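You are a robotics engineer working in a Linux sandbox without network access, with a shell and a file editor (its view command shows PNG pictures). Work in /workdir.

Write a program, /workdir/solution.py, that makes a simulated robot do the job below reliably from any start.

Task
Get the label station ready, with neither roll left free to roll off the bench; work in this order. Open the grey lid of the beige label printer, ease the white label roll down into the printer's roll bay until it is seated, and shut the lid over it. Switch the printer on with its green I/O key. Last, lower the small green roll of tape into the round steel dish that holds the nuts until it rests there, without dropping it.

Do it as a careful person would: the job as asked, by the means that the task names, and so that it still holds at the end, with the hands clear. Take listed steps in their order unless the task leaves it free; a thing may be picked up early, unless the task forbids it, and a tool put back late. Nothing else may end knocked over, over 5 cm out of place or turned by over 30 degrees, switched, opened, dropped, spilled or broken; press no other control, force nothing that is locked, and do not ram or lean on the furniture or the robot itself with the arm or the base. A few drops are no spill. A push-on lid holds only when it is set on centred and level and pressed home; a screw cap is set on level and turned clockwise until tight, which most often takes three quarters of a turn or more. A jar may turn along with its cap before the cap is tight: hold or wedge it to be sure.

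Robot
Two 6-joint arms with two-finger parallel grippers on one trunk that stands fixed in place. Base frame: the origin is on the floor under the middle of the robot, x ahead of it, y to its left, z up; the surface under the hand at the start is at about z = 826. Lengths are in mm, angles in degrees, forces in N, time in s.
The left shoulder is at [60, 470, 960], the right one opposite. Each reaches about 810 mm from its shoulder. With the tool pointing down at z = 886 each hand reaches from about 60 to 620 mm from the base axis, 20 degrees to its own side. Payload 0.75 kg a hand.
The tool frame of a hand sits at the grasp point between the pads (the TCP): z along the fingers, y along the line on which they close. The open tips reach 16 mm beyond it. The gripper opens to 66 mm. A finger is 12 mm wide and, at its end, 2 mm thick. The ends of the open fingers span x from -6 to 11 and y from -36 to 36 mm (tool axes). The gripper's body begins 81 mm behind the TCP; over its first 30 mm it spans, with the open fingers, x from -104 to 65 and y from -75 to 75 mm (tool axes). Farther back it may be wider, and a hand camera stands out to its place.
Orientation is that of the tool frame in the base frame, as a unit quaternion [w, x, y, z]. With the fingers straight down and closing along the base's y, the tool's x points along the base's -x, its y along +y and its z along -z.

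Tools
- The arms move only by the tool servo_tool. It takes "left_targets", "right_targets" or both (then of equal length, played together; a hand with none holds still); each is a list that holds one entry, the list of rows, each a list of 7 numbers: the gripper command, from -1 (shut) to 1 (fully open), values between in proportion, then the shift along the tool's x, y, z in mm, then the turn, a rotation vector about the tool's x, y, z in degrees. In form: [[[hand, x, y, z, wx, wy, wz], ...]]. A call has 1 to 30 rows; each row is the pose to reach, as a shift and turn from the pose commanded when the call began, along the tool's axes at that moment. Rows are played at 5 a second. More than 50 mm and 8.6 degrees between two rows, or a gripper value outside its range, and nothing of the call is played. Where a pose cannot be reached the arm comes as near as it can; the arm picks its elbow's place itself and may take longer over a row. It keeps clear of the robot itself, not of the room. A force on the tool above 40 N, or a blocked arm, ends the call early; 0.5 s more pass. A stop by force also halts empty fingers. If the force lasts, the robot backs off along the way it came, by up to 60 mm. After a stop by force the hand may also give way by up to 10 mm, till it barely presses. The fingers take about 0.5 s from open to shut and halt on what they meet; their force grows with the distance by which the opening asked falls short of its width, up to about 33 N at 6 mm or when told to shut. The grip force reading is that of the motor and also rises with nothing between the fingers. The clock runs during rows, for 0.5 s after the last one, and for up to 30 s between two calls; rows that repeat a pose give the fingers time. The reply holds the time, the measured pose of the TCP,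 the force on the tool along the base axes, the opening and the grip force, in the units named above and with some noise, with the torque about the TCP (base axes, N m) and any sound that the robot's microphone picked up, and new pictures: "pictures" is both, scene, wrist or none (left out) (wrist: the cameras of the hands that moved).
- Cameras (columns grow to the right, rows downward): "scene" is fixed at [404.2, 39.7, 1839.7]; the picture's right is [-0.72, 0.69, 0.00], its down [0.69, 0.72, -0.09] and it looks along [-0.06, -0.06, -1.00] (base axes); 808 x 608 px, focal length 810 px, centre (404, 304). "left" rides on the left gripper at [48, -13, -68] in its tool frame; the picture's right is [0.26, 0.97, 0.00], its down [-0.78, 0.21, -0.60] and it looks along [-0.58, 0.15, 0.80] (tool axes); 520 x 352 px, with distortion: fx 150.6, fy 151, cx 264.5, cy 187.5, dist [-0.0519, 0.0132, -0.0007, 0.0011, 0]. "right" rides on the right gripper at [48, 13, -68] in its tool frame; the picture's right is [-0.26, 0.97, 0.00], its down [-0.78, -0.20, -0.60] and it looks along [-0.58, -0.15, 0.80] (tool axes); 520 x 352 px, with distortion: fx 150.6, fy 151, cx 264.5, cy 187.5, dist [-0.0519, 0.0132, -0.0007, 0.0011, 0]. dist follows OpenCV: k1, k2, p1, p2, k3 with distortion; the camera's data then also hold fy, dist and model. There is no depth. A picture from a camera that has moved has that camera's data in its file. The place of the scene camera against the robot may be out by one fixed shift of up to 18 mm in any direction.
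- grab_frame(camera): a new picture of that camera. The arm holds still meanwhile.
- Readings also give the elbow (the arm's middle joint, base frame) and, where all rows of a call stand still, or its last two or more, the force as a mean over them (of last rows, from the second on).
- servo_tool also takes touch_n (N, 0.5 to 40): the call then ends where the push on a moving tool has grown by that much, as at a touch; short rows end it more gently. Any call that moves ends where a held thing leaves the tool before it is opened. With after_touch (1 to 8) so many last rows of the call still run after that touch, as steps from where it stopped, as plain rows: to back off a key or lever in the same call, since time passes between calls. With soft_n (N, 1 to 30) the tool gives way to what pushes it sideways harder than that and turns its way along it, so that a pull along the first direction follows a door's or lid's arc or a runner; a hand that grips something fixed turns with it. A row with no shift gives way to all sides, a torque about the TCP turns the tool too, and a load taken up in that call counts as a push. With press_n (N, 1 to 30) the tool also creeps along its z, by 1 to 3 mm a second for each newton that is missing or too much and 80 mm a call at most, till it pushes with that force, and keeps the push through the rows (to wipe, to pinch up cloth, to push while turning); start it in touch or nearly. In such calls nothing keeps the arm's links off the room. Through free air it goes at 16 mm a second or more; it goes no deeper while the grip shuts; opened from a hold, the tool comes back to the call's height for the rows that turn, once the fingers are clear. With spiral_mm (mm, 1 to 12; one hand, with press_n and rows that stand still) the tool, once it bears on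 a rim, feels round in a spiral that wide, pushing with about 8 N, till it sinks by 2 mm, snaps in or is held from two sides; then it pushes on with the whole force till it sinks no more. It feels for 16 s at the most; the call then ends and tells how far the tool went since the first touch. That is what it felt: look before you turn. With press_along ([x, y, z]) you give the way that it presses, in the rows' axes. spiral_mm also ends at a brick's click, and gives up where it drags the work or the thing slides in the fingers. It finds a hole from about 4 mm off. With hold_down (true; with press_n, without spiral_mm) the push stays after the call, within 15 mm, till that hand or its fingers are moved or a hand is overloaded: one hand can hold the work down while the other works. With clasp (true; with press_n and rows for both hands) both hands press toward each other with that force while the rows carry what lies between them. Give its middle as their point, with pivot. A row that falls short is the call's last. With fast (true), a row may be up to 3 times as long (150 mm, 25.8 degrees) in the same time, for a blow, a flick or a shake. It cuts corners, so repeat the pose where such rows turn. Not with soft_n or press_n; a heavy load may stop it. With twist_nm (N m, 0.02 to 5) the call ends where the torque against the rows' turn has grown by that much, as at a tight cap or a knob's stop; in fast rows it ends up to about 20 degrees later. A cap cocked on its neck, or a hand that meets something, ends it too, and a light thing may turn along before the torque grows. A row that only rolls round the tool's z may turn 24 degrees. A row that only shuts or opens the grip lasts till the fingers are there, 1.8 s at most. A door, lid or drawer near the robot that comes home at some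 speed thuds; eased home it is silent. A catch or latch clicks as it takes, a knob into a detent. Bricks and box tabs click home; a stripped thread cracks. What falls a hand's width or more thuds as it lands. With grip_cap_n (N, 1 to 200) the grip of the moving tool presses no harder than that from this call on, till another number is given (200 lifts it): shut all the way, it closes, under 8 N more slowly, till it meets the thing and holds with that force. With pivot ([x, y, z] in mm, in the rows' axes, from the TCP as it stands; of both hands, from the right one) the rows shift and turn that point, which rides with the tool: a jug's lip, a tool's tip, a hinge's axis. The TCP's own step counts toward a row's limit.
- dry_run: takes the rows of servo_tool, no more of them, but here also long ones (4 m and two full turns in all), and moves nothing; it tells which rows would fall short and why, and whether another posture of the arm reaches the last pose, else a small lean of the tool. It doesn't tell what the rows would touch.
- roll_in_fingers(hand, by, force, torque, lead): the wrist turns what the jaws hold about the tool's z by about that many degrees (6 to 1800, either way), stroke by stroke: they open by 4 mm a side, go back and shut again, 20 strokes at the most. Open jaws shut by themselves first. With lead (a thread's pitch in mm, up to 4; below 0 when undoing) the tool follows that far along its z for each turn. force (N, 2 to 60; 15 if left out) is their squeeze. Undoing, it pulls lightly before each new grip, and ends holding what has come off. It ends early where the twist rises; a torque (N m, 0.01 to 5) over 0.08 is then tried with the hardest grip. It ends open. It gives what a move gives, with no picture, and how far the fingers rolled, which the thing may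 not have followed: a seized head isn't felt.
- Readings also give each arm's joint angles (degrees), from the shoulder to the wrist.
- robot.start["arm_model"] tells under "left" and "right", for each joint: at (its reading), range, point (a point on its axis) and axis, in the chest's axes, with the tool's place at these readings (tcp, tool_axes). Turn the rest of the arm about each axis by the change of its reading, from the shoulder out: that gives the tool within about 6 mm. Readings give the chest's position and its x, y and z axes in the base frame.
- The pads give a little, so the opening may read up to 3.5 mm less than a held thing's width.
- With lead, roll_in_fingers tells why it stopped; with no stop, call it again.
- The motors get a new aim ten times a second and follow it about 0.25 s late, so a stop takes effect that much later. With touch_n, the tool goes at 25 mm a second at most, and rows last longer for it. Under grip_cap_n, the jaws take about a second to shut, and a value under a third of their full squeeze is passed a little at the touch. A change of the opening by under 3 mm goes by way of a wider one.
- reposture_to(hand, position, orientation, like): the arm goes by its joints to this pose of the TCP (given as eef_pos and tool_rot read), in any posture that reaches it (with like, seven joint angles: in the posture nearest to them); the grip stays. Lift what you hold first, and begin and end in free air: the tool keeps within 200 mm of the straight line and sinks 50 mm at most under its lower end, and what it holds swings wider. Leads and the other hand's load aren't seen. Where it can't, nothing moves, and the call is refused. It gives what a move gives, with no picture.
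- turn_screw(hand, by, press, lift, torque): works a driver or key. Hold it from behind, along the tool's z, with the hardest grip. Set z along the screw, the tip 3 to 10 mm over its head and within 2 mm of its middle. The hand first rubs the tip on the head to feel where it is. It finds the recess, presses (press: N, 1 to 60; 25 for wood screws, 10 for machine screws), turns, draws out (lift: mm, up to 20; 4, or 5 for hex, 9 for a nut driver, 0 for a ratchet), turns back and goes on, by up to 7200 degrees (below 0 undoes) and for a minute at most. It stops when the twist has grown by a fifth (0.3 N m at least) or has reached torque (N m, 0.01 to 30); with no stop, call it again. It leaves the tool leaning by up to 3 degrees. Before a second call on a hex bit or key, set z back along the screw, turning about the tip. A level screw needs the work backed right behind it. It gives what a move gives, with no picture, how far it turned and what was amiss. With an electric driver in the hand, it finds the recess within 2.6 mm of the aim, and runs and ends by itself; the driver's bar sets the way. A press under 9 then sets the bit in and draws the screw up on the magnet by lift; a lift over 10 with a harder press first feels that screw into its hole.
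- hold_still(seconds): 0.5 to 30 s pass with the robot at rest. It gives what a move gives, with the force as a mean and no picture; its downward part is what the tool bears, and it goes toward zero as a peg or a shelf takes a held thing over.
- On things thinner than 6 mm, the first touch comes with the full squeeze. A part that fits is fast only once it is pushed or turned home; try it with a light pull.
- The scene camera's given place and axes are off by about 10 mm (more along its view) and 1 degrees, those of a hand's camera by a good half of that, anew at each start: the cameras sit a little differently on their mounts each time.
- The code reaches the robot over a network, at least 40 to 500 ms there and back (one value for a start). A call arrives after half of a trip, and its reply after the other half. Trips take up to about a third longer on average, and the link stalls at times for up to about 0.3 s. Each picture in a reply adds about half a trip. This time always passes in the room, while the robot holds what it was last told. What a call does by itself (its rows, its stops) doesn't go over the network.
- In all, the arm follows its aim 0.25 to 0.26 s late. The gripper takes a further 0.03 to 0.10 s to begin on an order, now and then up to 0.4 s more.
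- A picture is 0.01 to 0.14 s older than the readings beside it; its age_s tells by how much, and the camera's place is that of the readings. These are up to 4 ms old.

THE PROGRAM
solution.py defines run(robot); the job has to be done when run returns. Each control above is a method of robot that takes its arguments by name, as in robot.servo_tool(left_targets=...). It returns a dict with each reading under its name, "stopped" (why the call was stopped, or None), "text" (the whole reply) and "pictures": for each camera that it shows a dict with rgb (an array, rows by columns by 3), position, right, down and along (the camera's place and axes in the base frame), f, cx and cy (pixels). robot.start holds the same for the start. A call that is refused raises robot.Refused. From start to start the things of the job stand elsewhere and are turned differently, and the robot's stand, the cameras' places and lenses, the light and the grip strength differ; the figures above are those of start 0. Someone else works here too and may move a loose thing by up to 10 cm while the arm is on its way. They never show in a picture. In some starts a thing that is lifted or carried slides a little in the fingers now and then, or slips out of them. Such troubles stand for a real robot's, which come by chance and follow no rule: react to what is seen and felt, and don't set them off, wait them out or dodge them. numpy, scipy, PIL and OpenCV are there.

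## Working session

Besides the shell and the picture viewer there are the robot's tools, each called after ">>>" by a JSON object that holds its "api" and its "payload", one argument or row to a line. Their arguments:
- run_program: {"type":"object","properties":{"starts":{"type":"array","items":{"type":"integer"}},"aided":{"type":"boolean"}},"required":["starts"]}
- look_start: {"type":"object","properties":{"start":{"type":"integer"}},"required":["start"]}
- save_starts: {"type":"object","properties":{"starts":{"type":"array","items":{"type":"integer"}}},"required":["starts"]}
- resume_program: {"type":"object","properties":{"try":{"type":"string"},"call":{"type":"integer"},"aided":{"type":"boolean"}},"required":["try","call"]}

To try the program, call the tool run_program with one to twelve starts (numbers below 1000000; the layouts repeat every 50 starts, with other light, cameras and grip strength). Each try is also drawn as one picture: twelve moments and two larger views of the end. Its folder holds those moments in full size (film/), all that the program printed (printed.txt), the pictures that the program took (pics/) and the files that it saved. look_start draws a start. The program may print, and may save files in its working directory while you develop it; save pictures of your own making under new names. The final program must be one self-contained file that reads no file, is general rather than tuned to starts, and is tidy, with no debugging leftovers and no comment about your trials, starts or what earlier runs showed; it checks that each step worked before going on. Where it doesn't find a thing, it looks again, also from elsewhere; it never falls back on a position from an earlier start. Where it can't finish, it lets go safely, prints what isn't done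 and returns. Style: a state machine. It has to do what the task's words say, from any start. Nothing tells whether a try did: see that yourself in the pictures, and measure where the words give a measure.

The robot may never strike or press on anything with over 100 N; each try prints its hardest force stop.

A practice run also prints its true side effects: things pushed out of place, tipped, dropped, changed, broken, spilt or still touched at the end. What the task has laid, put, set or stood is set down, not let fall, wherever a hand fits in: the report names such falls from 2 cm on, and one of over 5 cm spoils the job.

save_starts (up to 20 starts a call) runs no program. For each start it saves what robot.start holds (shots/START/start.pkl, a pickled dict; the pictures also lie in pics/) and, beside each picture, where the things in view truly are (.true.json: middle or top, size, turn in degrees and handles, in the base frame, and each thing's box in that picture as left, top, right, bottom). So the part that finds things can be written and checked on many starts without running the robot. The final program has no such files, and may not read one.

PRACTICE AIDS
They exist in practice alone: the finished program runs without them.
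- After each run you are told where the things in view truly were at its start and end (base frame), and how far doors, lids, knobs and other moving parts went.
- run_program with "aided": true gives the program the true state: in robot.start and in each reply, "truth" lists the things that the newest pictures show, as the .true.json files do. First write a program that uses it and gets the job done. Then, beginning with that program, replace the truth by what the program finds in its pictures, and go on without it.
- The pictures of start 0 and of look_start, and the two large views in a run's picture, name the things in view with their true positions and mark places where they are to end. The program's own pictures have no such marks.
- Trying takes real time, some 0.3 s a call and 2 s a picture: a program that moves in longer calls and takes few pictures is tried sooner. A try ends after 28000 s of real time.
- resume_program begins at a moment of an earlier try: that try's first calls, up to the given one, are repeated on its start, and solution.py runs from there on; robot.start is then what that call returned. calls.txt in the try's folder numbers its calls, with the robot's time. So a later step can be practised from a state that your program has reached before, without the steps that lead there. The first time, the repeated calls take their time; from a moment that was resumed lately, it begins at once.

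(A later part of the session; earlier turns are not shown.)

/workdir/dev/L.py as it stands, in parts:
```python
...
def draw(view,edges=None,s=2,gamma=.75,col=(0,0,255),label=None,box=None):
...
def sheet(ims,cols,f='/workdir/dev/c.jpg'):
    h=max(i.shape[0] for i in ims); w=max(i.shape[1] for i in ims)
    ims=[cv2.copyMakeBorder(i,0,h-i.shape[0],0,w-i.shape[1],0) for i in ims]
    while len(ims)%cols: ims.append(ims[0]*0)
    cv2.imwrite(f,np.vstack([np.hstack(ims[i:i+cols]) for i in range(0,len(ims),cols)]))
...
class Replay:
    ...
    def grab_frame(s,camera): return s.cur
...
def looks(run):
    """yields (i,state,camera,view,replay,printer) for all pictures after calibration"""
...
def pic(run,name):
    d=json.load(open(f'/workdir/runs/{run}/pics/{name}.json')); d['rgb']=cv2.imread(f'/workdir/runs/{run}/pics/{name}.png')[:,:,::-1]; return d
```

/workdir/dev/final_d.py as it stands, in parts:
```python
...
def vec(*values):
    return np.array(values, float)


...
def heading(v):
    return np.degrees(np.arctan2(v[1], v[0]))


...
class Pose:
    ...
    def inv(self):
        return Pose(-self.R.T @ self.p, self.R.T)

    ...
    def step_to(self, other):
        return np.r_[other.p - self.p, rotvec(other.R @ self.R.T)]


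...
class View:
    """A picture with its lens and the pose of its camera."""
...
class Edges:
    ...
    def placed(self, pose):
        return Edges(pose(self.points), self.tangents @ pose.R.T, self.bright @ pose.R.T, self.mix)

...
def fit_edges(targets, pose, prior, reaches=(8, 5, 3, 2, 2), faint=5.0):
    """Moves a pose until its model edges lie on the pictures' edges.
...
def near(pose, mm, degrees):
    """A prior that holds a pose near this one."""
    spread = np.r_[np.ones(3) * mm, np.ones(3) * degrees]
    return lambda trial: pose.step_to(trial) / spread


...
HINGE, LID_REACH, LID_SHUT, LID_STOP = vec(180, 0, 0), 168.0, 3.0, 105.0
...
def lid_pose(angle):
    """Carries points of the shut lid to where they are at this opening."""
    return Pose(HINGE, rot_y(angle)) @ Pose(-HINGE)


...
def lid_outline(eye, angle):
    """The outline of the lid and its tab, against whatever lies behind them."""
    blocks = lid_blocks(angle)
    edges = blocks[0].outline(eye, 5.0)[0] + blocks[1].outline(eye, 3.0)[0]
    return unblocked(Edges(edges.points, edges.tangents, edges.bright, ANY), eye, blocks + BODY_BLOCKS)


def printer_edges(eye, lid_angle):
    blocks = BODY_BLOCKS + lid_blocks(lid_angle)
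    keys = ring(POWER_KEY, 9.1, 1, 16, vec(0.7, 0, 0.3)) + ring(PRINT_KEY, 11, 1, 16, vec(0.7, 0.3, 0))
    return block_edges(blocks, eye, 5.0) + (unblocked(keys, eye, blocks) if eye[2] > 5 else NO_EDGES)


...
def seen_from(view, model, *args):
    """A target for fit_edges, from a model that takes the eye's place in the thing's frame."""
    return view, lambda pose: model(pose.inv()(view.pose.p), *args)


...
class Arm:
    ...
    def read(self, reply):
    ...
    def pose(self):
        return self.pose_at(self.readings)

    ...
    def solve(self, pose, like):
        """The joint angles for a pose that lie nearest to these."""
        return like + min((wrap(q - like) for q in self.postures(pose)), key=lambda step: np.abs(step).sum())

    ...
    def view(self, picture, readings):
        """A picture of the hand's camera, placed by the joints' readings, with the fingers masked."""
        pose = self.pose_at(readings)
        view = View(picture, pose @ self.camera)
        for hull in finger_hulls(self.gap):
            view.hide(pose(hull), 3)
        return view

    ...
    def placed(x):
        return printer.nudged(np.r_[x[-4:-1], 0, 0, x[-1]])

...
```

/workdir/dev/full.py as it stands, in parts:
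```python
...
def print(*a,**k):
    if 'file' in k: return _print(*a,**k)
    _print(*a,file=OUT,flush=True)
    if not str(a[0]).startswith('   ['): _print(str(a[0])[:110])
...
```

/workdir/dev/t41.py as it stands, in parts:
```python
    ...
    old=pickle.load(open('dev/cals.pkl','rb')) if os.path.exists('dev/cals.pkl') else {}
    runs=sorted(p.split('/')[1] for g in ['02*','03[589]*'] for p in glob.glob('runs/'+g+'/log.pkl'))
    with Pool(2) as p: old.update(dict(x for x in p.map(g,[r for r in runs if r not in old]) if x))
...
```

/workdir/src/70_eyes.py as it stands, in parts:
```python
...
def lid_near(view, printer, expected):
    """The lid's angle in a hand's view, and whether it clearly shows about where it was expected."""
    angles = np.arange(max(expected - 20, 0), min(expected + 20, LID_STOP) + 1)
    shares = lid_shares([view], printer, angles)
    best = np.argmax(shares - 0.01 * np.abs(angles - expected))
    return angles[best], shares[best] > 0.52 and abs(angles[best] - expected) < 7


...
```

View /workdir/dev/c.jpg

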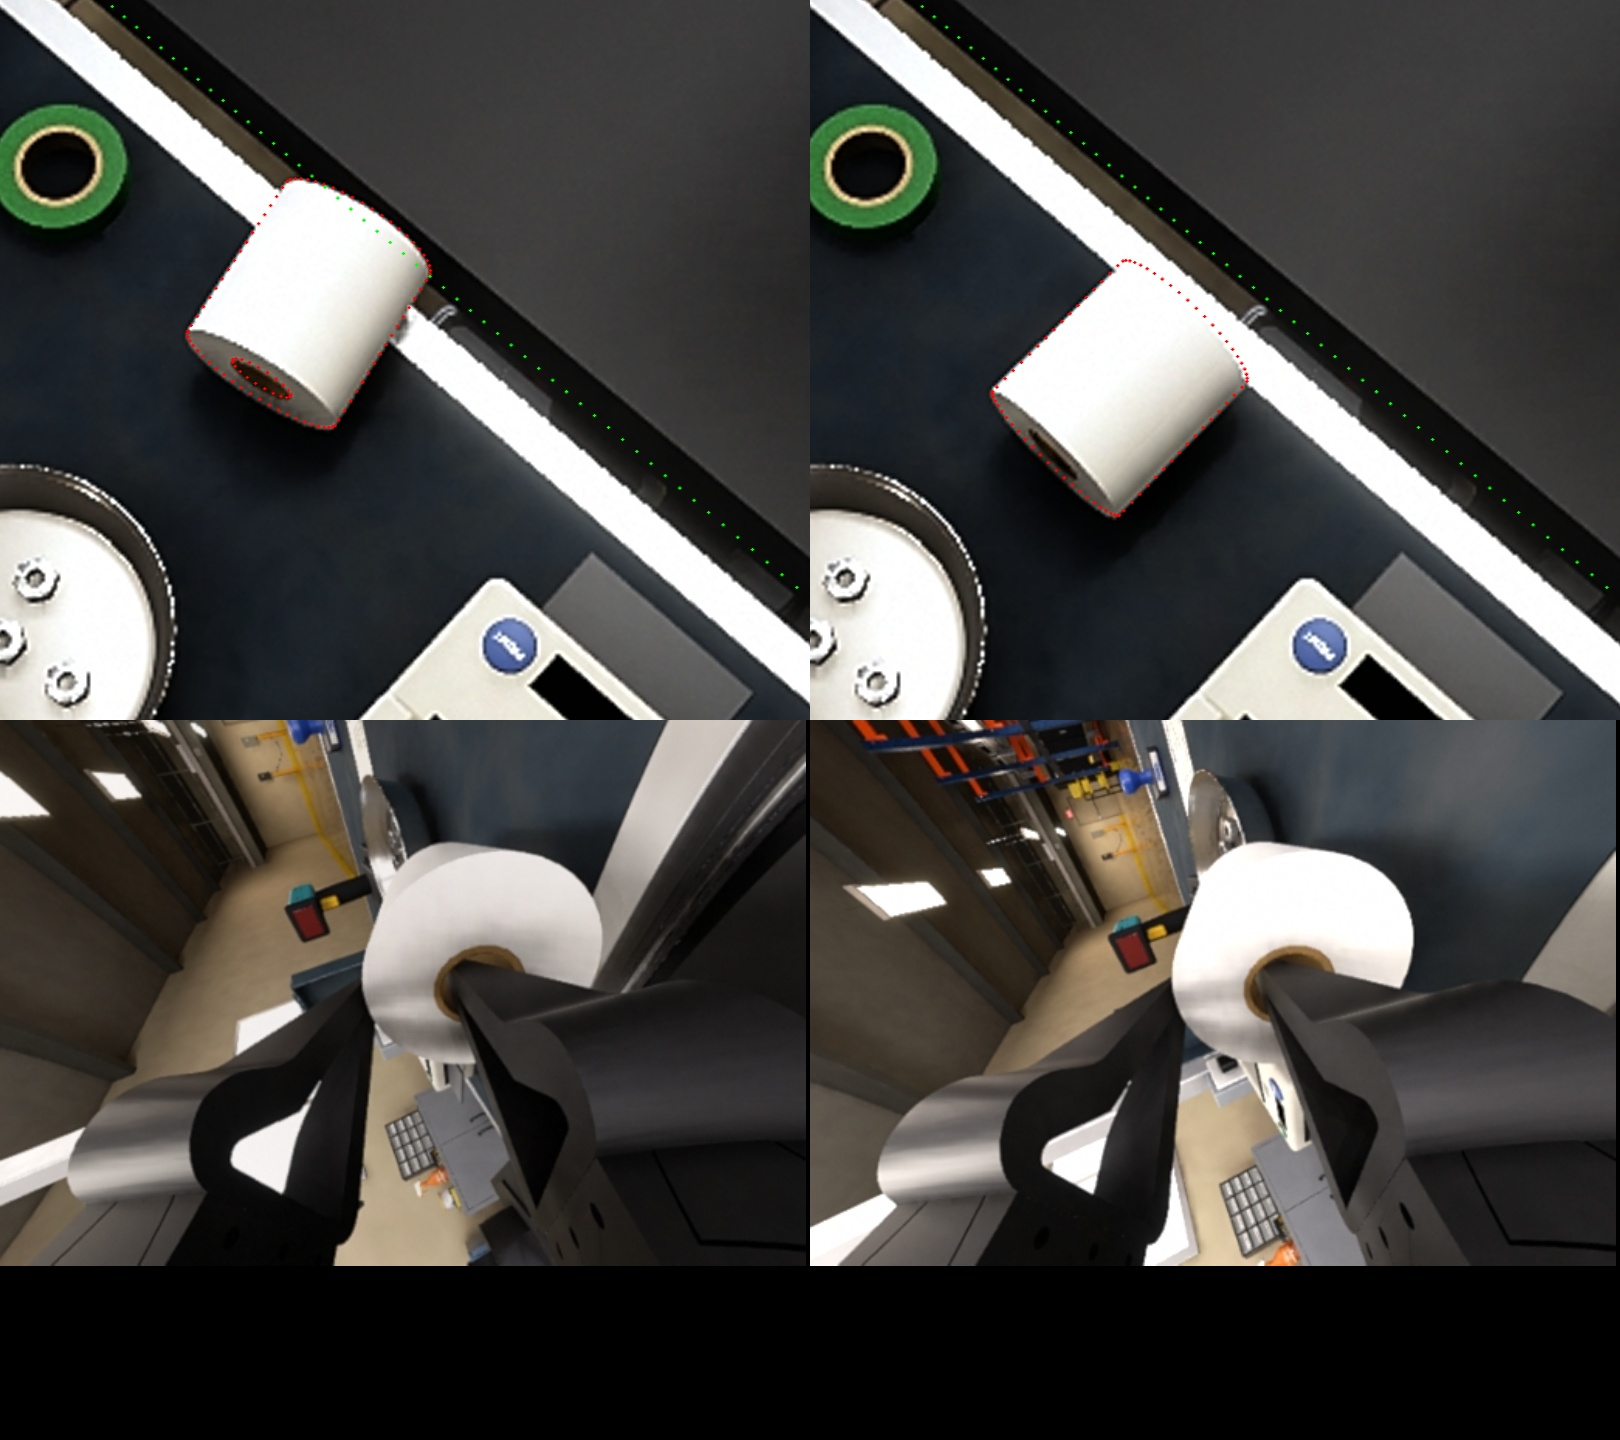

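```bash
cd /workdir && cat runs/043_start3030/diag.txt; cat runs/042_start3030/printed.txt; cat runs/042_start3030/calls.txt | sed -n 95,135p | cut -c1-220; cat dev/H.py dev/S.py | head -80
```

```text
== find_station [0] t0 lid -0.0 roll [ -11. -293.  -39.] yaw -60.0 tilt 0 tape [536.0, -215.0, 835.0] 0
  find_dish 72/72 [474.3 -62.8 868. ]
  find_tape 79/80 [ 519.5 -218.9  837.2] [-16.5  -3.9   2.2]
  find_roll 78/78 [ 327.4 -149.9  864. ] [-16.6  -1.9   0. ] yaw -0.6 tilt -0.0/0
== review [38] t92 lid -0.0 roll [ -11. -293.  -39.] yaw -60.0 tilt 0 tape [536.0, -215.0, 835.0] 0
  find_dish 72/72 [501.6 -52.5 868. ]
  find_tape 79/80 [ 549.8 -207.   836.3] [13.8  8.   1.3]
  find_roll 78/78 [ 356.8 -142.1  864. ] [12.8  5.9  0. ] yaw 0.6 tilt -0.0/0
  lid as known True 0.0 true -0.0
== open_lid [39] t92 lid -0.0 roll [ -11. -293.  -39.] yaw -60.0 tilt 0 tape [536.0, -215.0, 835.0] 0
  printer_near [ 0.8 -1.8  0.4 -0.1  0.  -0.4] err [ 9.4  2.9  0.1 -0.1  0.   0.3]
  lid near (np.float64(0.0), np.True_) expected 0.0 true -0.0
  work [50] miss [ 1.   0.6  2.8  0.  -0.3  0. ] gap 38.4 lid 93.5 roll [ -11. -293.  -39.] yaw -60.0 tilt 0 tape [536.0, -215.0, 835.0] 0
  work [51] miss [ 0.2  1.3 -1.6  0.2  0.5  0. ] gap 57.4 lid 92.3 roll [ -11. -293.  -39.] yaw -60.0 tilt 0 tape [536.0, -215.0, 835.0] 0
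  lid near (np.float64(91.0), np.True_) expected 92.0 true 92.3
== review [52] t152 lid 92.3 roll [ -11. -293.  -39.] yaw -60.0 tilt 0 tape [536.0, -215.0, 835.0] 0
  find_dish 72/72 [501.6 -52.5 868. ]
  find_tape 79/80 [ 549.8 -207.   836.3] [13.8  8.   1.3]
  find_roll 78/78 [ 356.8 -142.2  864. ] [12.8  5.8  0. ] yaw 0.7 tilt -0.0/0
  lid as known True 91.0 true 92.3
== fetch_roll [57] t159 lid 92.3 roll [ -11. -293.  -39.] yaw -60.0 tilt 0 tape [536.0, -215.0, 835.0] 0
  pinch left az -59 dip 20 [  67.9   19.9  107.6   25.3  -19.1 -111.1]
  roll_near 87/91 [-1.3  0.4  0.   0.   0.  -0.5] err [11.6  6.2  0. ] yaw 0.2 tilt -0.0/0
  roll_near 87/90 [-0.3 -0.4  0.   0.   0.  -0.1] err [11.3  5.8  0. ] yaw 0.1 tilt -0.0/0
  roll_near 79/92 [ 0.7 -0.2  0.   0.   0.   0.2] err [11.9  5.7  0. ] yaw 0.3 tilt -0.0/0
  work [68] miss [-0.9  0.7 -7.7  0.8  0.  -0.2] gap 31.4 lid 92.3 roll [ -16. -283.  -32.] yaw -60.0 tilt 12 tape [536.0, -215.0, 835.0] 0
  held 74/74 change [ 1.   0.4 -0.4 -1.2  0.5 -0. ] err [12.6  5.2  0.2] yaw 0.2 tilt 19.6/20 gap 28.7
== seat_roll [71] t184 lid 92.3 roll [ -19. -284.  -11.] yaw -60.0 tilt 20 tape [536.0, -215.0, 835.0] 0
  held 65/73 change [-0.1 -1.   0.3  1.4  0.2 -0. ] err [ 9.6  5.  -0. ] yaw 0.8 tilt 14.4/15 gap 28.7
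  printer_near [-1.2 -1.2  1.4 -0.2  0.  -0.1] err [ 7.4  3.5  1.2 -0.2  0.   0.7]
  work [80] miss [ 0.2  1.  -1.9  0.1 -0.1  0.1] gap 63.7 lid 92.6 roll [ 93.  -1. -27.] yaw -90.0 tilt 4 tape [536.0, -215.0, 835.0] 0
== check_bay [80] t213 lid 92.6 roll [ 93.  -1. -27.] yaw -90.0 tilt 4 tape [536.0, -215.0, 835.0] 0
  printer_near [-1.5 -2.  -0.8  0.5 -0.  -0.4] err [ 7.1  2.7 -1.   0.5 -0.   0.3]
  printer_near [-0.8 -0.6  0.2  0.  -0.  -0.2] err [ 7.8  4.1 -0.   0.  -0.   0.5]
  in bay 106/145 [ 93.5  -1.5 -27.1] [ 0.7 57.3 -1. ] lid 92.6 roll [ 93.  -1. -27.] yaw -90.0 tilt 4 tape [536.0, -215.0, 835.0] 0
== review [84] t219 lid 92.6 roll [ 93.  -1. -27.] yaw -90.0 tilt 4 tape [536.0, -215.0, 835.0] 0
  find_dish 72/72 [501.6 -52.5 868. ]
  find_tape 79/80 [ 549.8 -207.   836.4] [13.8  8.   1.4]
  lid as known True 91.0 true 92.6
== shut_lid [86] t223 lid 92.6 roll [ 93.  -1. -27.] yaw -90.0 tilt 4 tape [536.0, -215.0, 835.0] 0
  printer_near [0. 0. 0. 0. 0. 0.] err [ 8.6  4.7 -0.2  0.   0.   0.8]
  lid near (np.float64(91.0), np.True_) expected 91.0 true 92.6
   [98] t251 heard: click
  work [98] miss [ 0.6  0.3  3.1 -0.5 -0.4  0.1] gap 29.0 lid -0.0 roll [ 93.  -1. -27.] yaw -90.0 tilt 4 tape [536.0, -215.0, 835.0] 0
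  work [99] miss [ 1.4 -1.  -3.1  0.3  0.   0.3] gap 29.4 lid -0.0 roll [ 93.  -1. -27.] yaw -90.0 tilt 4 tape [536.0, -215.0, 835.0] 0
== review [99] t253 lid -0.0 roll [ 93.  -1. -27.] yaw -90.0 tilt 4 tape [536.0, -215.0, 835.0] 0
  find_dish 72/72 [501.6 -52.5 868. ]
  find_tape 79/80 [ 549.8 -207.   836.5] [13.8  8.   1.5]
  lid as known True 0 true -0.0
  lit False 0
== switch_on [104] t260 lid -0.0 roll [ 93.  -1. -27.] yaw -90.0 tilt 4 tape [536.0, -215.0, 835.0] 0
  printer_near [ 0.5  0.9  0.1  0.1  0.2 -0.1] err [ 9.1  5.6 -0.2  0.1  0.2  0.6]
  lit False 0
   [112] t273 heard: click
  lit True 363
== review [114] t275 lid -0.0 roll [ 93.  -1. -27.] yaw -90.0 tilt 4 tape [536.0, -215.0, 835.0] 0
  find_dish 72/72 [501.6 -52.5 868. ]
  find_tape 79/80 [ 549.8 -207.   836.4] [13.8  8.   1.4]
  lid as known True 0 true -0.0
  find_dish 72/72 [501.6 -52.5 868. ]
  tape in dish False
== fetch_tape [116] t278 lid -0.0 roll [ 93.  -1. -27.] yaw -90.0 tilt 4 tape [536.0, -215.0, 835.0] 0
  tape_near 80/80 [-2.8 -3.9  0.7  0.  -0.1  0. ] err [11.   4.1  2.1]
  tape_near 79/80 [0.1 0.6 0.2 0.  0.  0. ] err [11.1  4.7  2.3]
  tape_near 69/69 [-0.1 -0.1 -0.1  0.   0.   0. ] err [11.   4.6  2.2]
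  work [126] miss [ 1.4 -1.4  0.9 -0.2 -0.   0. ] gap 19.1 lid -0.0 roll [ 93.  -1. -27.] yaw -90.0 tilt 4 tape [538.0, -217.0, 835.0] 0
  held 46/46 change [ 1.5 -2.4 -1.1  0.6 -0.4  1.2] err [10.4  4.8  1.3] gap 14.7
== set_tape [129] t297 lid -0.0 roll [ 93.  -1. -27.] yaw -90.0 tilt 4 tape [538.0, -216.0, 862.0] 0
  held 45/45 change [ 0.1  0.  -0.4  1.6 -0.3  1.9] err [9.7 4.6 2.3] gap 14.7
  dish_near 35/35 [501.6 -52.5 868. ] [-0.5 -2.6  2.3 -0.1 -0.2  0. ]
  work [136] miss [ 2.1 -2.   1.7  0.1 -0.3 -0.2] gap 26.6 lid -0.0 roll [ 93.  -1. -27.] yaw -90.0 tilt 4 tape [493.0, -59.0, 857.0] 0
== review [136] t310 lid -0.0 roll [ 93.  -1. -27.] yaw -90.0 tilt 4 tape [493.0, -59.0, 857.0] 0
  find_dish 72/72 [501.7 -52.5 868. ]
  find_tape 80/80 [507.8 -49.3 837.6] [ 14.8   9.7 -19.4]
  lid as known True 0 true -0.0
  find_dish 72/72 [501.7 -52.5 868. ]
  tape in dish True
The label station is ready.
END lid -0.0 roll [ 93.  -1. -27.] yaw -90.0 tilt 4 tape [493.0, -59.0, 857.0] 0
The label station is ready.
95 253.9 s servo_tool
96 255.3 s servo_tool
97 262.6 s servo_tool
98 264.4 s servo_tool
99 266.3 s servo_tool
100 267.7 s reposture_to
101 269.6 s reposture_to
102 271.5 s reposture_to
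103 273.3 s reposture_to
104 273.5 s grab_frame
105 280.4 s servo_tool
106 282.7 s reposture_to
107 282.9 s grab_frame
108 285.2 s servo_tool
109 286.3 s servo_tool
110 287.4 s servo_tool
111 288.5 s servo_tool
112 289.9 s servo_tool
113 292.0 s servo_tool
114 292.2 s grab_frame
115 294.5 s reposture_to
116 294.7 s grab_frame
117 299.2 s servo_tool
118 301.3 s reposture_to
119 302.2 s servo_tool
120 302.4 s grab_frame
121 304.0 s servo_tool
122 304.2 s grab_frame
123 305.8 s servo_tool
124 306.0 s grab_frame
125 307.6 s servo_tool
126 308.7 s servo_tool
127 311.3 s servo_tool
128 312.6 s servo_tool
129 314.4 s servo_tool
130 314.6 s grab_frame
131 316.4 s servo_tool
132 319.1 s servo_tool
133 319.3 s grab_frame
134 321.3 s servo_tool
135 322.4 s servo_tool
# ---- dev harness
import pickle, time
np.set_printoptions(precision=1,suppress=True,linewidth=220)
LOG=[]; T={}; NOTES=[]
class Spy:
    def __init__(s,robot):
        s.r=robot; s.start=robot.start; s.Refused=robot.Refused; s.t=0; s.note('start',{},robot.start)
    def note(s,name,kw,r):
        for k in r.get('truth') or []: T[k['name']]=k
        s.t=r.get('t',s.t); LOG.append((name,kw,r))
        ex=[l for l in r['text'].split('\n') if not l.startswith(('left_','right_','t:','chest','taken','stops so far')) and 'joints allow' not in l and l.strip()]
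        if ex and name!='start': print(f'   [{len(LOG)-1}] t{s.t:.0f}',' | '.join(ex)[:200])
    def __getattr__(s,name):
        f=getattr(s.r,name)
        def call(**kw):
            r=f(**kw); s.note(name,kw,r); return r
        return call
def show(a,tag,want=None):
    r=a.reply; h=a.name
    print(f"{tag:8s} [{len(LOG)-1}] {h[0]}",a.pose.p,'' if want is None else want.step_to(a.pose),'F',np.array(r[h+'_force']),'gap',a.gap,r[h+'_finger_force'],'J',np.round(a.joints))
def draw(view,edges=None,s=2,gamma=.75,label=None):
    o=(255*(view.rgb[:,:,::-1]/255.)**gamma).astype(np.uint8)
    o=cv2.resize(o,None,fx=s,fy=s,interpolation=cv2.INTER_CUBIC)
    for e,c in zip(edges if isinstance(edges,list) else [edges],[(0,0,255),(0,255,0),(255,0,255)]):
        if e is None or not len(e): continue
        px=view.project(e.points)
        for p in (px[view.shows(px)]+.5)*s-.5: cv2.circle(o,tuple(np.round(p*8).astype(int)),8,c,-1,cv2.LINE_AA,3)
    cv2.putText(o,str(label),(5,16),0,.5,(0,255,255),1)
    return o
def snap(tag,view,*things):
    """things: (pose, model, args...)"""
    es=[m(p.inv()(view.pose.p),*a).placed(p) for p,m,*a in things]
    cv2.imwrite(f'v{len(LOG)-1:03d}_{tag}.jpg',draw(view,es,1.5,label=f'{len(LOG)-1} {tag}'))
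def save(): pickle.dump(LOG,open('log.pkl','wb'))
def true_printer():
    t=T['printer lid']; return Pose(np.array(t['pivot'])-HINGE)
def true_roll():
    t=T['label roll']; return Pose(t['centre'],rot_z(t['yaw']))
def roll_err(p):
    t=T['label roll']; a=p.R[:,0]
    return f"{p.p-t['centre']} yaw {(heading(a)-t['yaw']+90)%180-90:.1f} tilt {np.degrees(np.arcsin(-a[2])):.1f}/{t.get('tilt')}"
def lid(): return T['printer lid']['now']
def rel_roll():
    t=T['label roll']; return f"roll {true_printer().inv()(t['centre'])} yaw {t['yaw']} tilt {t['tilt']}"
```

```bash
cd /workdir && sed -n 76,106p runs/042_start3030/calls.txt; ls runs/042_start3030/pics | grep png | tr '\n' ' '; ls runs/042_start3030 runs/042_start3030/film; sed -n 84,102p runs/043_start3030/calls.txt
```

```text
76 206.3 s grab_frame
77 208.6 s servo_tool
78 211.7 s servo_tool
79 218.5 s servo_tool
80 222.6 s servo_tool
81 223.8 s reposture_to
82 224.0 s grab_frame
83 227.9 s reposture_to
84 228.1 s grab_frame
85 232.8 s reposture_to
86 233.0 s grab_frame
87 240.9 s servo_tool
88 243.0 s reposture_to
89 244.8 s reposture_to
90 246.6 s reposture_to
91 247.6 s reposture_to
92 247.8 s grab_frame
93 251.3 s servo_tool
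94 252.6 s servo_tool
95 253.9 s servo_tool
96 255.3 s servo_tool
97 262.6 s servo_tool
98 264.4 s servo_tool
99 266.3 s servo_tool
100 267.7 s reposture_to
101 269.6 s reposture_to
102 271.5 s reposture_to
103 273.3 s reposture_to
104 273.5 s grab_frame
105 280.4 s servo_tool
106 282.7 s reposture_to
000_left.png 000_right.png 000_scene.png 007_scene.png 011_left.png 014_left.png 017_left.png 023_left.png 025_left.png 030_right.png 034_right.png 040_right.png 043_right.png 047_right.png 051_scene.png 052_scene.png 062_left.png 069_left.png 075_scene.png 080_left.png 082_left.png 084_left.png 091_left.png 097_left.png 104_left.png 106_left.png 109_scene.png 116_left.png 129_scene.png 132_left.png 140_left.png 142_scene.png 146_right.png 148_right.png 150_right.png 157_right.png 160_right.png 170_scene.png runs/042_start3030:
calls.txt
film
film.png
pics
printed.txt
solution.py

runs/042_start3030/film:
00_0s.png
01_15s.png
02_43s.png
03_67s.png
04_86s.png
05_127s.png
06_165s.png
07_190s.png
08_233s.png
09_263s.png
10_311s.png
11_336s.png
84 219.0 s grab_frame
85 223.3 s reposture_to
86 223.5 s grab_frame
87 227.7 s servo_tool
88 229.6 s reposture_to
89 231.4 s reposture_to
90 233.2 s reposture_to
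91 234.2 s reposture_to
92 234.4 s grab_frame
93 238.8 s servo_tool
94 240.0 s servo_tool
95 241.2 s servo_tool
96 242.3 s servo_tool
97 249.1 s servo_tool
98 250.7 s servo_tool
99 252.6 s servo_tool
100 254.1 s reposture_to
101 256.0 s reposture_to
102 257.8 s reposture_to
```

```bash
cd /workdir && cat > solution.py <<'E'
def run(robot):
    r=robot.start
    print({k:r[k] for k in ('t','left_eef_pos','left_force','left_finger_gap','left_joint angles')})
    for cam in ('left','scene'):
        r=robot.grab_frame(camera=cam)
    for t in r['truth']:
        if t['name'] in ('printer lid','label printer'): print({k:v for k,v in t.items() if k in('name','centre','yaw','now','pivot')})
E
cat runs/042_start3030/pics/116_left.json | head -c 600
```

```text
{"position": [490.1, 240.2, 1107.4], "right": [0.615, 0.7599, -0.2106], "down": [-0.0178, 0.2806, 0.9597], "along": [0.7884, -0.5864, 0.1861], "f": 150.6, "cx": 264.5, "cy": 187.5, "fy": 151.0, "dist": [-0.0519, 0.0132, -0.0007, 0.0011, 0], "model": "radial", "age_s": 0.043}
```

>>> {"api": "resume_program", "payload": {
  "try": "042_start3030",
  "call": 92,
  "aided": true
}}

```text
start 3030: the program ran to its end; ended at 248 s after 2 calls; force stops 0; side effects: none; picture: runs/044_start3030/film.png
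truly, at the start (base frame, mm): printer lid middle [457.0, 145.0, 928.0], turned to -0.0 degrees (shut 0.0, open 105.0); label roll middle [344.0, -148.0, 864.0], turned -60.0 degrees; printer power key middle [355.0, 185.0, 901.0], slid to -0.0 (shut 0.0, open 2.0); insulating tape middle [536.0, -215.0, 835.0], turned 129.0 degrees; parts dish top [490.0, -60.0, 840.0], turned -90.0 degrees; print key middle [355.0, 105.0, 901.0], slid to -0.0 (shut 0.0, open 2.0); label printer middle [417.0, 145.0, 864.0], turned -90.0 degrees; nut middle [460.0, -72.0, 844.0], turned 25.0 degrees; nut middle [482.0, -30.0, 844.0], turned -21.0 degrees; nut middle [488.0, -63.0, 844.0], turned 2.0 degrees; nut middle [494.0, -91.0, 844.0], turned -90.0 degrees; steel parts dish middle [490.0, -60.0, 847.0], turned -90.0 degrees; nut middle [516.0, -76.0, 844.0], turned -67.0 degrees; nut middle [520.0, -49.0, 844.0], turned -44.0 degrees
truly, at the end (base frame, mm): printer lid middle [565.0, 145.0, 979.0], turned to 93.5 degrees (shut 0.0, open 105.0); label roll middle [447.0, 145.0, 876.0], turned -89.0 degrees; printer power key middle [355.0, 185.0, 901.0], slid to -0.0 (shut 0.0, open 2.0); insulating tape middle [536.0, -215.0, 835.0], turned 129.0 degrees; parts dish top [490.0, -60.0, 840.0], turned -90.0 degrees; label printer plug middle [585.0, 313.0, 906.0], turned 0.0 degrees; barcode scanner middle [638.0, 10.0, 922.0], turned -90.0 degrees; scanner charger plug middle [680.0, 313.0, 906.0], turned 0.0 degrees; label printer middle [417.0, 145.0, 864.0], turned -90.0 degrees; label printer cord middle [559.0, 237.0, 836.0]; scale power key middle [322.0, -510.0, 869.0], slid to -0.0 (shut 0.0, open 2.0); tare key middle [322.0, -550.0, 869.0], slid to -0.0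 (shut 0.0, open 2.0); print key middle [355.0, 105.0, 901.0], slid to -0.0 (shut 0.0, open 2.0); scanner charger cord middle [678.0, 199.0, 834.0]; scanner charger middle [655.0, 10.0, 838.0], turned -90.0 degrees; nut middle [482.0, -30.0, 844.0], turned -21.0 degrees
truly, parts that move: printer lid turns from 0 (shut) to 105 (open) degrees: -0 at the start, -0 to 93.6 on the way, 93.5 at the end; printer power key slides from 0 (shut) to 2 (open) mm: -0 at the start, -0 to -0 on the way, -0 at the end; print key slides from 0 (shut) to 2 (open) mm: -0 at the start, -0 to -0 on the way, -0 at the end; scale power key slides from 0 (shut) to 2 (open) mm: -0 at the start, -0 to -0 on the way, -0 at the end; tare key slides from 0 (shut) to 2 (open) mm: -0 at the start, -0 to -0 on the way, -0 at the end; left bench drawer slides from 0 (shut) to 360 (open) mm: 0 at the start, 0 to 0 on the way, 0 at the end
{'t': 247.2, 'left_eef_pos': [554.7, 191.4, 1121.3], 'left_force': [1.4, 0.5, 5.4], 'left_finger_gap': 56.2, 'left_joint angles': [22.6, 7.7, 0.0, 90.5, -131.8, -26.9, 123.7]}
{'name': 'printer lid', 'centre': [565.0, 145.0, 979.0], 'pivot': [535.0, 145.0, 903.0], 'now': 93.5}
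{'name': 'label printer', 'centre': [417.0, 145.0, 864.0], 'yaw': -90.0}
```

>>> {"api": "resume_program", "payload": {
  "try": "042_start3030",
  "call": 93,
  "aided": true
}}

```text
start 3030: the program ran to its end; ended at 251 s after 2 calls; force stops 0; side effects: none; picture: runs/045_start3030/film.png
truly, at the start (base frame, mm): printer lid middle [457.0, 145.0, 928.0], turned to -0.0 degrees (shut 0.0, open 105.0); label roll middle [344.0, -148.0, 864.0], turned -60.0 degrees; printer power key middle [355.0, 185.0, 901.0], slid to -0.0 (shut 0.0, open 2.0); insulating tape middle [536.0, -215.0, 835.0], turned 129.0 degrees; parts dish top [490.0, -60.0, 840.0], turned -90.0 degrees; print key middle [355.0, 105.0, 901.0], slid to -0.0 (shut 0.0, open 2.0); label printer middle [417.0, 145.0, 864.0], turned -90.0 degrees; nut middle [460.0, -72.0, 844.0], turned 25.0 degrees; nut middle [482.0, -30.0, 844.0], turned -21.0 degrees; nut middle [488.0, -63.0, 844.0], turned 2.0 degrees; nut middle [494.0, -91.0, 844.0], turned -90.0 degrees; steel parts dish middle [490.0, -60.0, 847.0], turned -90.0 degrees; nut middle [516.0, -76.0, 844.0], turned -67.0 degrees; nut middle [520.0, -49.0, 844.0], turned -44.0 degrees
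truly, at the end (base frame, mm): printer lid middle [571.0, 145.0, 976.0], turned to 98.2 degrees (shut 0.0, open 105.0); label roll middle [447.0, 145.0, 876.0], turned -89.0 degrees; printer power key middle [355.0, 185.0, 901.0], slid to -0.0 (shut 0.0, open 2.0); insulating tape middle [536.0, -215.0, 835.0], turned 129.0 degrees; parts dish top [490.0, -60.0, 840.0], turned -90.0 degrees; label printer plug middle [585.0, 313.0, 906.0], turned 0.0 degrees; barcode scanner middle [638.0, 10.0, 922.0], turned -90.0 degrees; label printer cord middle [559.0, 237.0, 836.0]; scanner charger plug middle [680.0, 313.0, 906.0], turned 0.0 degrees; label printer middle [417.0, 145.0, 864.0], turned -90.0 degrees; scanner charger cord middle [678.0, 199.0, 834.0]; print key middle [355.0, 105.0, 901.0], slid to -0.0 (shut 0.0, open 2.0); scale power key middle [322.0, -510.0, 869.0], slid to -0.0 (shut 0.0, open 2.0); tare key middle [322.0, -550.0, 869.0], slid to -0.0 (shut 0.0, open 2.0); scanner charger middle [655.0, 10.0, 838.0], turned -90.0 degrees; nut middle [482.0, -30.0, 844.0], turned -21.0 degrees
truly, parts that move: printer lid turns from 0 (shut) to 105 (open) degrees: -0 at the start, -0 to 98.2 on the way, 98.2 at the end; printer power key slides from 0 (shut) to 2 (open) mm: -0 at the start, -0 to -0 on the way, -0 at the end; print key slides from 0 (shut) to 2 (open) mm: -0 at the start, -0 to -0 on the way, -0 at the end; scale power key slides from 0 (shut) to 2 (open) mm: -0 at the start, -0 to -0 on the way, -0 at the end; tare key slides from 0 (shut) to 2 (open) mm: -0 at the start, -0 to -0 on the way, -0 at the end
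{'t': 250.7, 'left_eef_pos': [574.0, 171.6, 1075.5], 'left_force': [-8.6, 4.7, 2.5], 'left_finger_gap': 37.2, 'left_joint angles': [24.2, 14.2, 0.0, 90.5, -122.7, -21.5, 113.2]}
{'name': 'printer lid', 'centre': [571.0, 145.0, 976.0], 'pivot': [535.0, 145.0, 903.0], 'now': 98.2}
{'name': 'label printer', 'centre': [417.0, 145.0, 864.0], 'yaw': -90.0}
```

>>> {"api": "resume_program", "payload": {
  "try": "042_start3030",
  "call": 96,
  "aided": true
}}

```text
start 3030: the program ran to its end; ended at 255 s after 2 calls; force stops 0; side effects: none; picture: runs/046_start3030/film.png
truly, at the start (base frame, mm): printer lid middle [457.0, 145.0, 928.0], turned to -0.0 degrees (shut 0.0, open 105.0); label roll middle [344.0, -148.0, 864.0], turned -60.0 degrees; printer power key middle [355.0, 185.0, 901.0], slid to -0.0 (shut 0.0, open 2.0); insulating tape middle [536.0, -215.0, 835.0], turned 129.0 degrees; parts dish top [490.0, -60.0, 840.0], turned -90.0 degrees; print key middle [355.0, 105.0, 901.0], slid to -0.0 (shut 0.0, open 2.0); label printer middle [417.0, 145.0, 864.0], turned -90.0 degrees; nut middle [460.0, -72.0, 844.0], turned 25.0 degrees; nut middle [482.0, -30.0, 844.0], turned -21.0 degrees; nut middle [488.0, -63.0, 844.0], turned 2.0 degrees; nut middle [494.0, -91.0, 844.0], turned -90.0 degrees; steel parts dish middle [490.0, -60.0, 847.0], turned -90.0 degrees; nut middle [516.0, -76.0, 844.0], turned -67.0 degrees; nut middle [520.0, -49.0, 844.0], turned -44.0 degrees
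truly, at the end (base frame, mm): printer lid middle [572.0, 145.0, 976.0], turned to 98.5 degrees (shut 0.0, open 105.0); label roll middle [447.0, 145.0, 876.0], turned -89.0 degrees; printer power key middle [355.0, 185.0, 901.0], slid to -0.0 (shut 0.0, open 2.0); insulating tape middle [536.0, -215.0, 835.0], turned 129.0 degrees; parts dish top [490.0, -60.0, 840.0], turned -90.0 degrees; label printer plug middle [585.0, 313.0, 906.0], turned 0.0 degrees; barcode scanner middle [638.0, 10.0, 922.0], turned -90.0 degrees; label printer cord middle [559.0, 237.0, 836.0]; scanner charger plug middle [680.0, 313.0, 906.0], turned 0.0 degrees; label printer middle [417.0, 145.0, 864.0], turned -90.0 degrees; scanner charger cord middle [678.0, 199.0, 834.0]; print key middle [355.0, 105.0, 901.0], slid to -0.0 (shut 0.0, open 2.0); scanner charger middle [655.0, 10.0, 838.0], turned -90.0 degrees; scale power key middle [322.0, -510.0, 869.0], slid to -0.0 (shut 0.0, open 2.0); tare key middle [322.0, -550.0, 869.0], slid to -0.0 (shut 0.0, open 2.0); nut middle [482.0, -30.0, 844.0], turned -21.0 degrees
truly, parts that move: printer lid turns from 0 (shut) to 105 (open) degrees: -0 at the start, -0 to 98.5 on the way, 98.5 at the end; printer power key slides from 0 (shut) to 2 (open) mm: -0 at the start, -0 to -0 on the way, -0 at the end; print key slides from 0 (shut) to 2 (open) mm: -0 at the start, -0 to -0 on the way, -0 at the end; scale power key slides from 0 (shut) to 2 (open) mm: -0 at the start, -0 to -0 on the way, -0 at the end; tare key slides from 0 (shut) to 2 (open) mm: -0 at the start, -0 to -0 on the way, -0 at the end
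{'t': 254.7, 'left_eef_pos': [572.2, 170.2, 1067.4], 'left_force': [-3.7, 2.8, 4.2], 'left_finger_gap': 37.2, 'left_joint angles': [24.2, 14.6, 0.0, 90.9, -122.0, -22.1, 112.1]}
{'name': 'printer lid', 'centre': [572.0, 145.0, 976.0], 'pivot': [535.0, 145.0, 903.0], 'now': 98.5}
{'name': 'label printer', 'centre': [417.0, 145.0, 864.0], 'yaw': -90.0}
```

>>> {"api": "resume_program", "payload": {
  "try": "042_start3030",
  "call": 97,
  "aided": true
}}

```text
start 3030: the program ran to its end; ended at 263 s after 2 calls; force stops 0; side effects: none; picture: runs/047_start3030/film.png
truly, at the start (base frame, mm): printer lid middle [457.0, 145.0, 928.0], turned to -0.0 degrees (shut 0.0, open 105.0); label roll middle [344.0, -148.0, 864.0], turned -60.0 degrees; printer power key middle [355.0, 185.0, 901.0], slid to -0.0 (shut 0.0, open 2.0); insulating tape middle [536.0, -215.0, 835.0], turned 129.0 degrees; parts dish top [490.0, -60.0, 840.0], turned -90.0 degrees; print key middle [355.0, 105.0, 901.0], slid to -0.0 (shut 0.0, open 2.0); label printer middle [417.0, 145.0, 864.0], turned -90.0 degrees; nut middle [460.0, -72.0, 844.0], turned 25.0 degrees; nut middle [482.0, -30.0, 844.0], turned -21.0 degrees; nut middle [488.0, -63.0, 844.0], turned 2.0 degrees; nut middle [494.0, -91.0, 844.0], turned -90.0 degrees; steel parts dish middle [490.0, -60.0, 847.0], turned -90.0 degrees; nut middle [516.0, -76.0, 844.0], turned -67.0 degrees; nut middle [520.0, -49.0, 844.0], turned -44.0 degrees
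truly, at the end (base frame, mm): printer lid middle [572.0, 145.0, 976.0], turned to 98.5 degrees (shut 0.0, open 105.0); label roll middle [447.0, 145.0, 876.0], turned -89.0 degrees; printer power key middle [355.0, 185.0, 901.0], slid to -0.0 (shut 0.0, open 2.0); insulating tape middle [536.0, -215.0, 835.0], turned 129.0 degrees; parts dish top [490.0, -60.0, 840.0], turned -90.0 degrees; print key middle [355.0, 105.0, 901.0], slid to -0.0 (shut 0.0, open 2.0); label printer middle [417.0, 145.0, 864.0], turned -90.0 degrees; label printer cord middle [559.0, 237.0, 836.0]; nut middle [482.0, -30.0, 844.0], turned -21.0 degrees; label printer plug middle [585.0, 313.0, 906.0], turned 0.0 degrees; nut middle [460.0, -72.0, 844.0], turned 25.0 degrees; nut middle [488.0, -63.0, 844.0], turned 2.0 degrees; steel parts dish middle [490.0, -60.0, 847.0], turned -90.0 degrees; nut middle [520.0, -49.0, 844.0], turned -44.0 degrees; scale power key middle [322.0, -510.0, 869.0], slid to -0.0 (shut 0.0, open 2.0); tare key middle [322.0, -550.0, 869.0], slid to -0.0 (shut 0.0, open 2.0)
truly, parts that move: printer lid turns from 0 (shut) to 105 (open) degrees: -0 at the start, -0 to 98.5 on the way, 98.5 at the end; printer power key slides from 0 (shut) to 2 (open) mm: -0 at the start, -0 to -0 on the way, -0 at the end; print key slides from 0 (shut) to 2 (open) mm: -0 at the start, -0 to -0 on the way, -0 at the end; scale power key slides from 0 (shut) to 2 (open) mm: -0 at the start, -0 to -0 on the way, -0 at the end; tare key slides from 0 (shut) to 2 (open) mm: -0 at the start, -0 to -0 on the way, -0 at the end
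{'t': 262.0, 'left_eef_pos': [379.4, 168.3, 945.2], 'left_force': [-0.6, 1.3, 6.3], 'left_finger_gap': 26.5, 'left_joint angles': [38.5, 3.3, 0.0, 140.4, -19.2, -34.6, -88.0]}
{'name': 'printer lid', 'centre': [572.0, 145.0, 976.0], 'pivot': [535.0, 145.0, 903.0], 'now': 98.5}
{'name': 'label printer', 'centre': [417.0, 145.0, 864.0], 'yaw': -90.0}
```

```bash
cd /workdir && cat src/*.py > solution.py && sed -i "s/\['02\*','03\[589\]\*'\]/['02*','03[589]*','04[03]*']/" dev/t41.py && python dev/t41.py && cat > dev/t91.py <<'E'
exec(open('dev/L.py').read())
ims=[]
for i,s,cam,v,rp,P in looks('043_start3030'):
    if s=='shut_lid' and cam=='left':
        a=rp.arms['left']
        p2=pic('042_start3030','116_left'); rd=View(p2).pose@a.given_camera.inv(); q=a.solve(rd,a.readings); v2=a.view(p2,q)
        print(a.readings,q)
        for vv,tr in((v,92.6),(v2,93.5)):
            print(lid_near(vv,P,91),tr)
            for ang in range(87,98):
                f=fit_edges([seen_from(vv,lid_outline,ang)],P,near(P,2,.3),(5,3,2),3)
                tab=P.inv()((f.pose@lid_pose(ang))([24,0,32]))
                print(ang,f.fitting,f.tried,P.step_to(f.pose),'tab',tab, 'as angle',(heading((vec(24,0,32)-HINGE)[[0,2]])-heading((tab-HINGE)[[0,2]])))
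            ims.append(draw(vv,[lid_outline(P.inv()(vv.pose.p),91).placed(P),printer_edges(P.inv()(vv.pose.p),91).placed(P)],2))
        break
sheet(ims,1)
E
python dev/t91.py
```

```text
[  22.34    7.8    90.39 -131.14  -26.82  123.12] [  22.41    7.93   90.24 -131.11  -27.17  123.24]
(np.float64(91.0), np.True_) 92.6
87 33 89 [-0.93 -0.58 -0.31 -0.07 -0.04 -0.03] tab [202.75  -0.49 157.28] as angle 86.63936763872833
88 50 91 [-0.84  1.24  0.64  0.07 -0.12 -0.02] tab [205.38   1.01 158.09] as angle 87.52918633402906
89 51 91 [-0.51  0.28  0.12 -0.05 -0.03 -0.01] tab [208.7    0.4  156.75] as angle 88.7818574976633
90 61 93 [ 2.62 -0.91 -1.08 -0.15  0.21  0.13] tab [215.19  -0.07 154.12] as angle 91.27125327709524
91 67 93 [ 1.23 -1.32 -1.27 -0.15  0.13  0.01] tab [216.29  -0.9  153.65] as angle 91.69702813810785
92 55 93 [ 0.26 -1.44 -1.2   0.05  0.07 -0.05] tab [217.85  -1.78 153.32] as angle 92.27577798014465
93 59 94 [-0.83 -1.45  0.7   0.16 -0.15 -0.08] tab [218.85  -2.18 155.41] as angle 92.44229691487593
94 61 94 [-2.09 -1.47  0.77  0.09 -0.17 -0.14] tab [220.24  -2.22 154.8 ] as angle 92.9807388565314
95 31 94 [-0.12 -0.3   0.24  0.05 -0.04 -0.05] tab [225.26  -0.63 153.  ] as angle 94.88535643941152
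96 36 95 [-0.9  -0.94  0.27  0.06 -0.08 -0.11] tab [227.01  -1.51 152.39] as angle 95.55099229902099
97 44 95 [ 0.56 -0.71 -0.03  0.01  0.04 -0.05] tab [231.42  -0.93 150.75] as angle 97.24273911954198
(np.float64(92.0), np.True_) 93.5
87 54 91 [ 0.32  0.61  0.33 -0.03 -0.05  0.04] tab [203.97   0.82 157.98] as angle 87.0346221662159
88 54 91 [ 0.7   0.69 -0.55  0.05  0.06  0.  ] tab [207.41   0.55 156.25] as angle 88.3568074689141
89 58 91 [-0.73  1.03 -0.84  0.04  0.01 -0.06] tab [208.59   0.71 155.65] as angle 88.81648032859877
90 53 91 [-0.83 -0.15 -1.04  0.04  0.01  0.01] tab [211.19  -0.22 154.93] as angle 89.79069722353664
91 67 94 [ 2.45 -0.88 -0.12  0.02  0.13 -0.07] tab [217.5   -1.24 154.81] as angle 92.02356133515184
92 65 94 [ 1.12 -0.93 -0.18  0.02  0.1  -0.11] tab [218.8   -1.44 154.23] as angle 92.53031898285565
93 64 94 [-0.22 -1.18 -0.26  0.11  0.02 -0.07] tab [219.93  -1.76 153.78] as angle 92.96277968699597
94 65 94 [-1.75 -1.2  -0.38  0.11 -0.11 -0.09] tab [220.75  -1.82 153.42] as angle 93.28356522773271
95 34 95 [-0.1  -0.23 -0.74  0.05  0.04 -0.04] tab [225.49  -0.5  151.71] as angle 95.09958440731037
96 41 95 [ 0.31 -0.52 -0.9   0.08  0.09 -0.07] tab [228.68  -1.   150.53] as angle 96.326538480906
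97 38 95 [-0.11 -0.88 -0.95  0.07  0.08 -0.09] tab [230.85  -1.42 149.68] as angle 97.17293808721173
```

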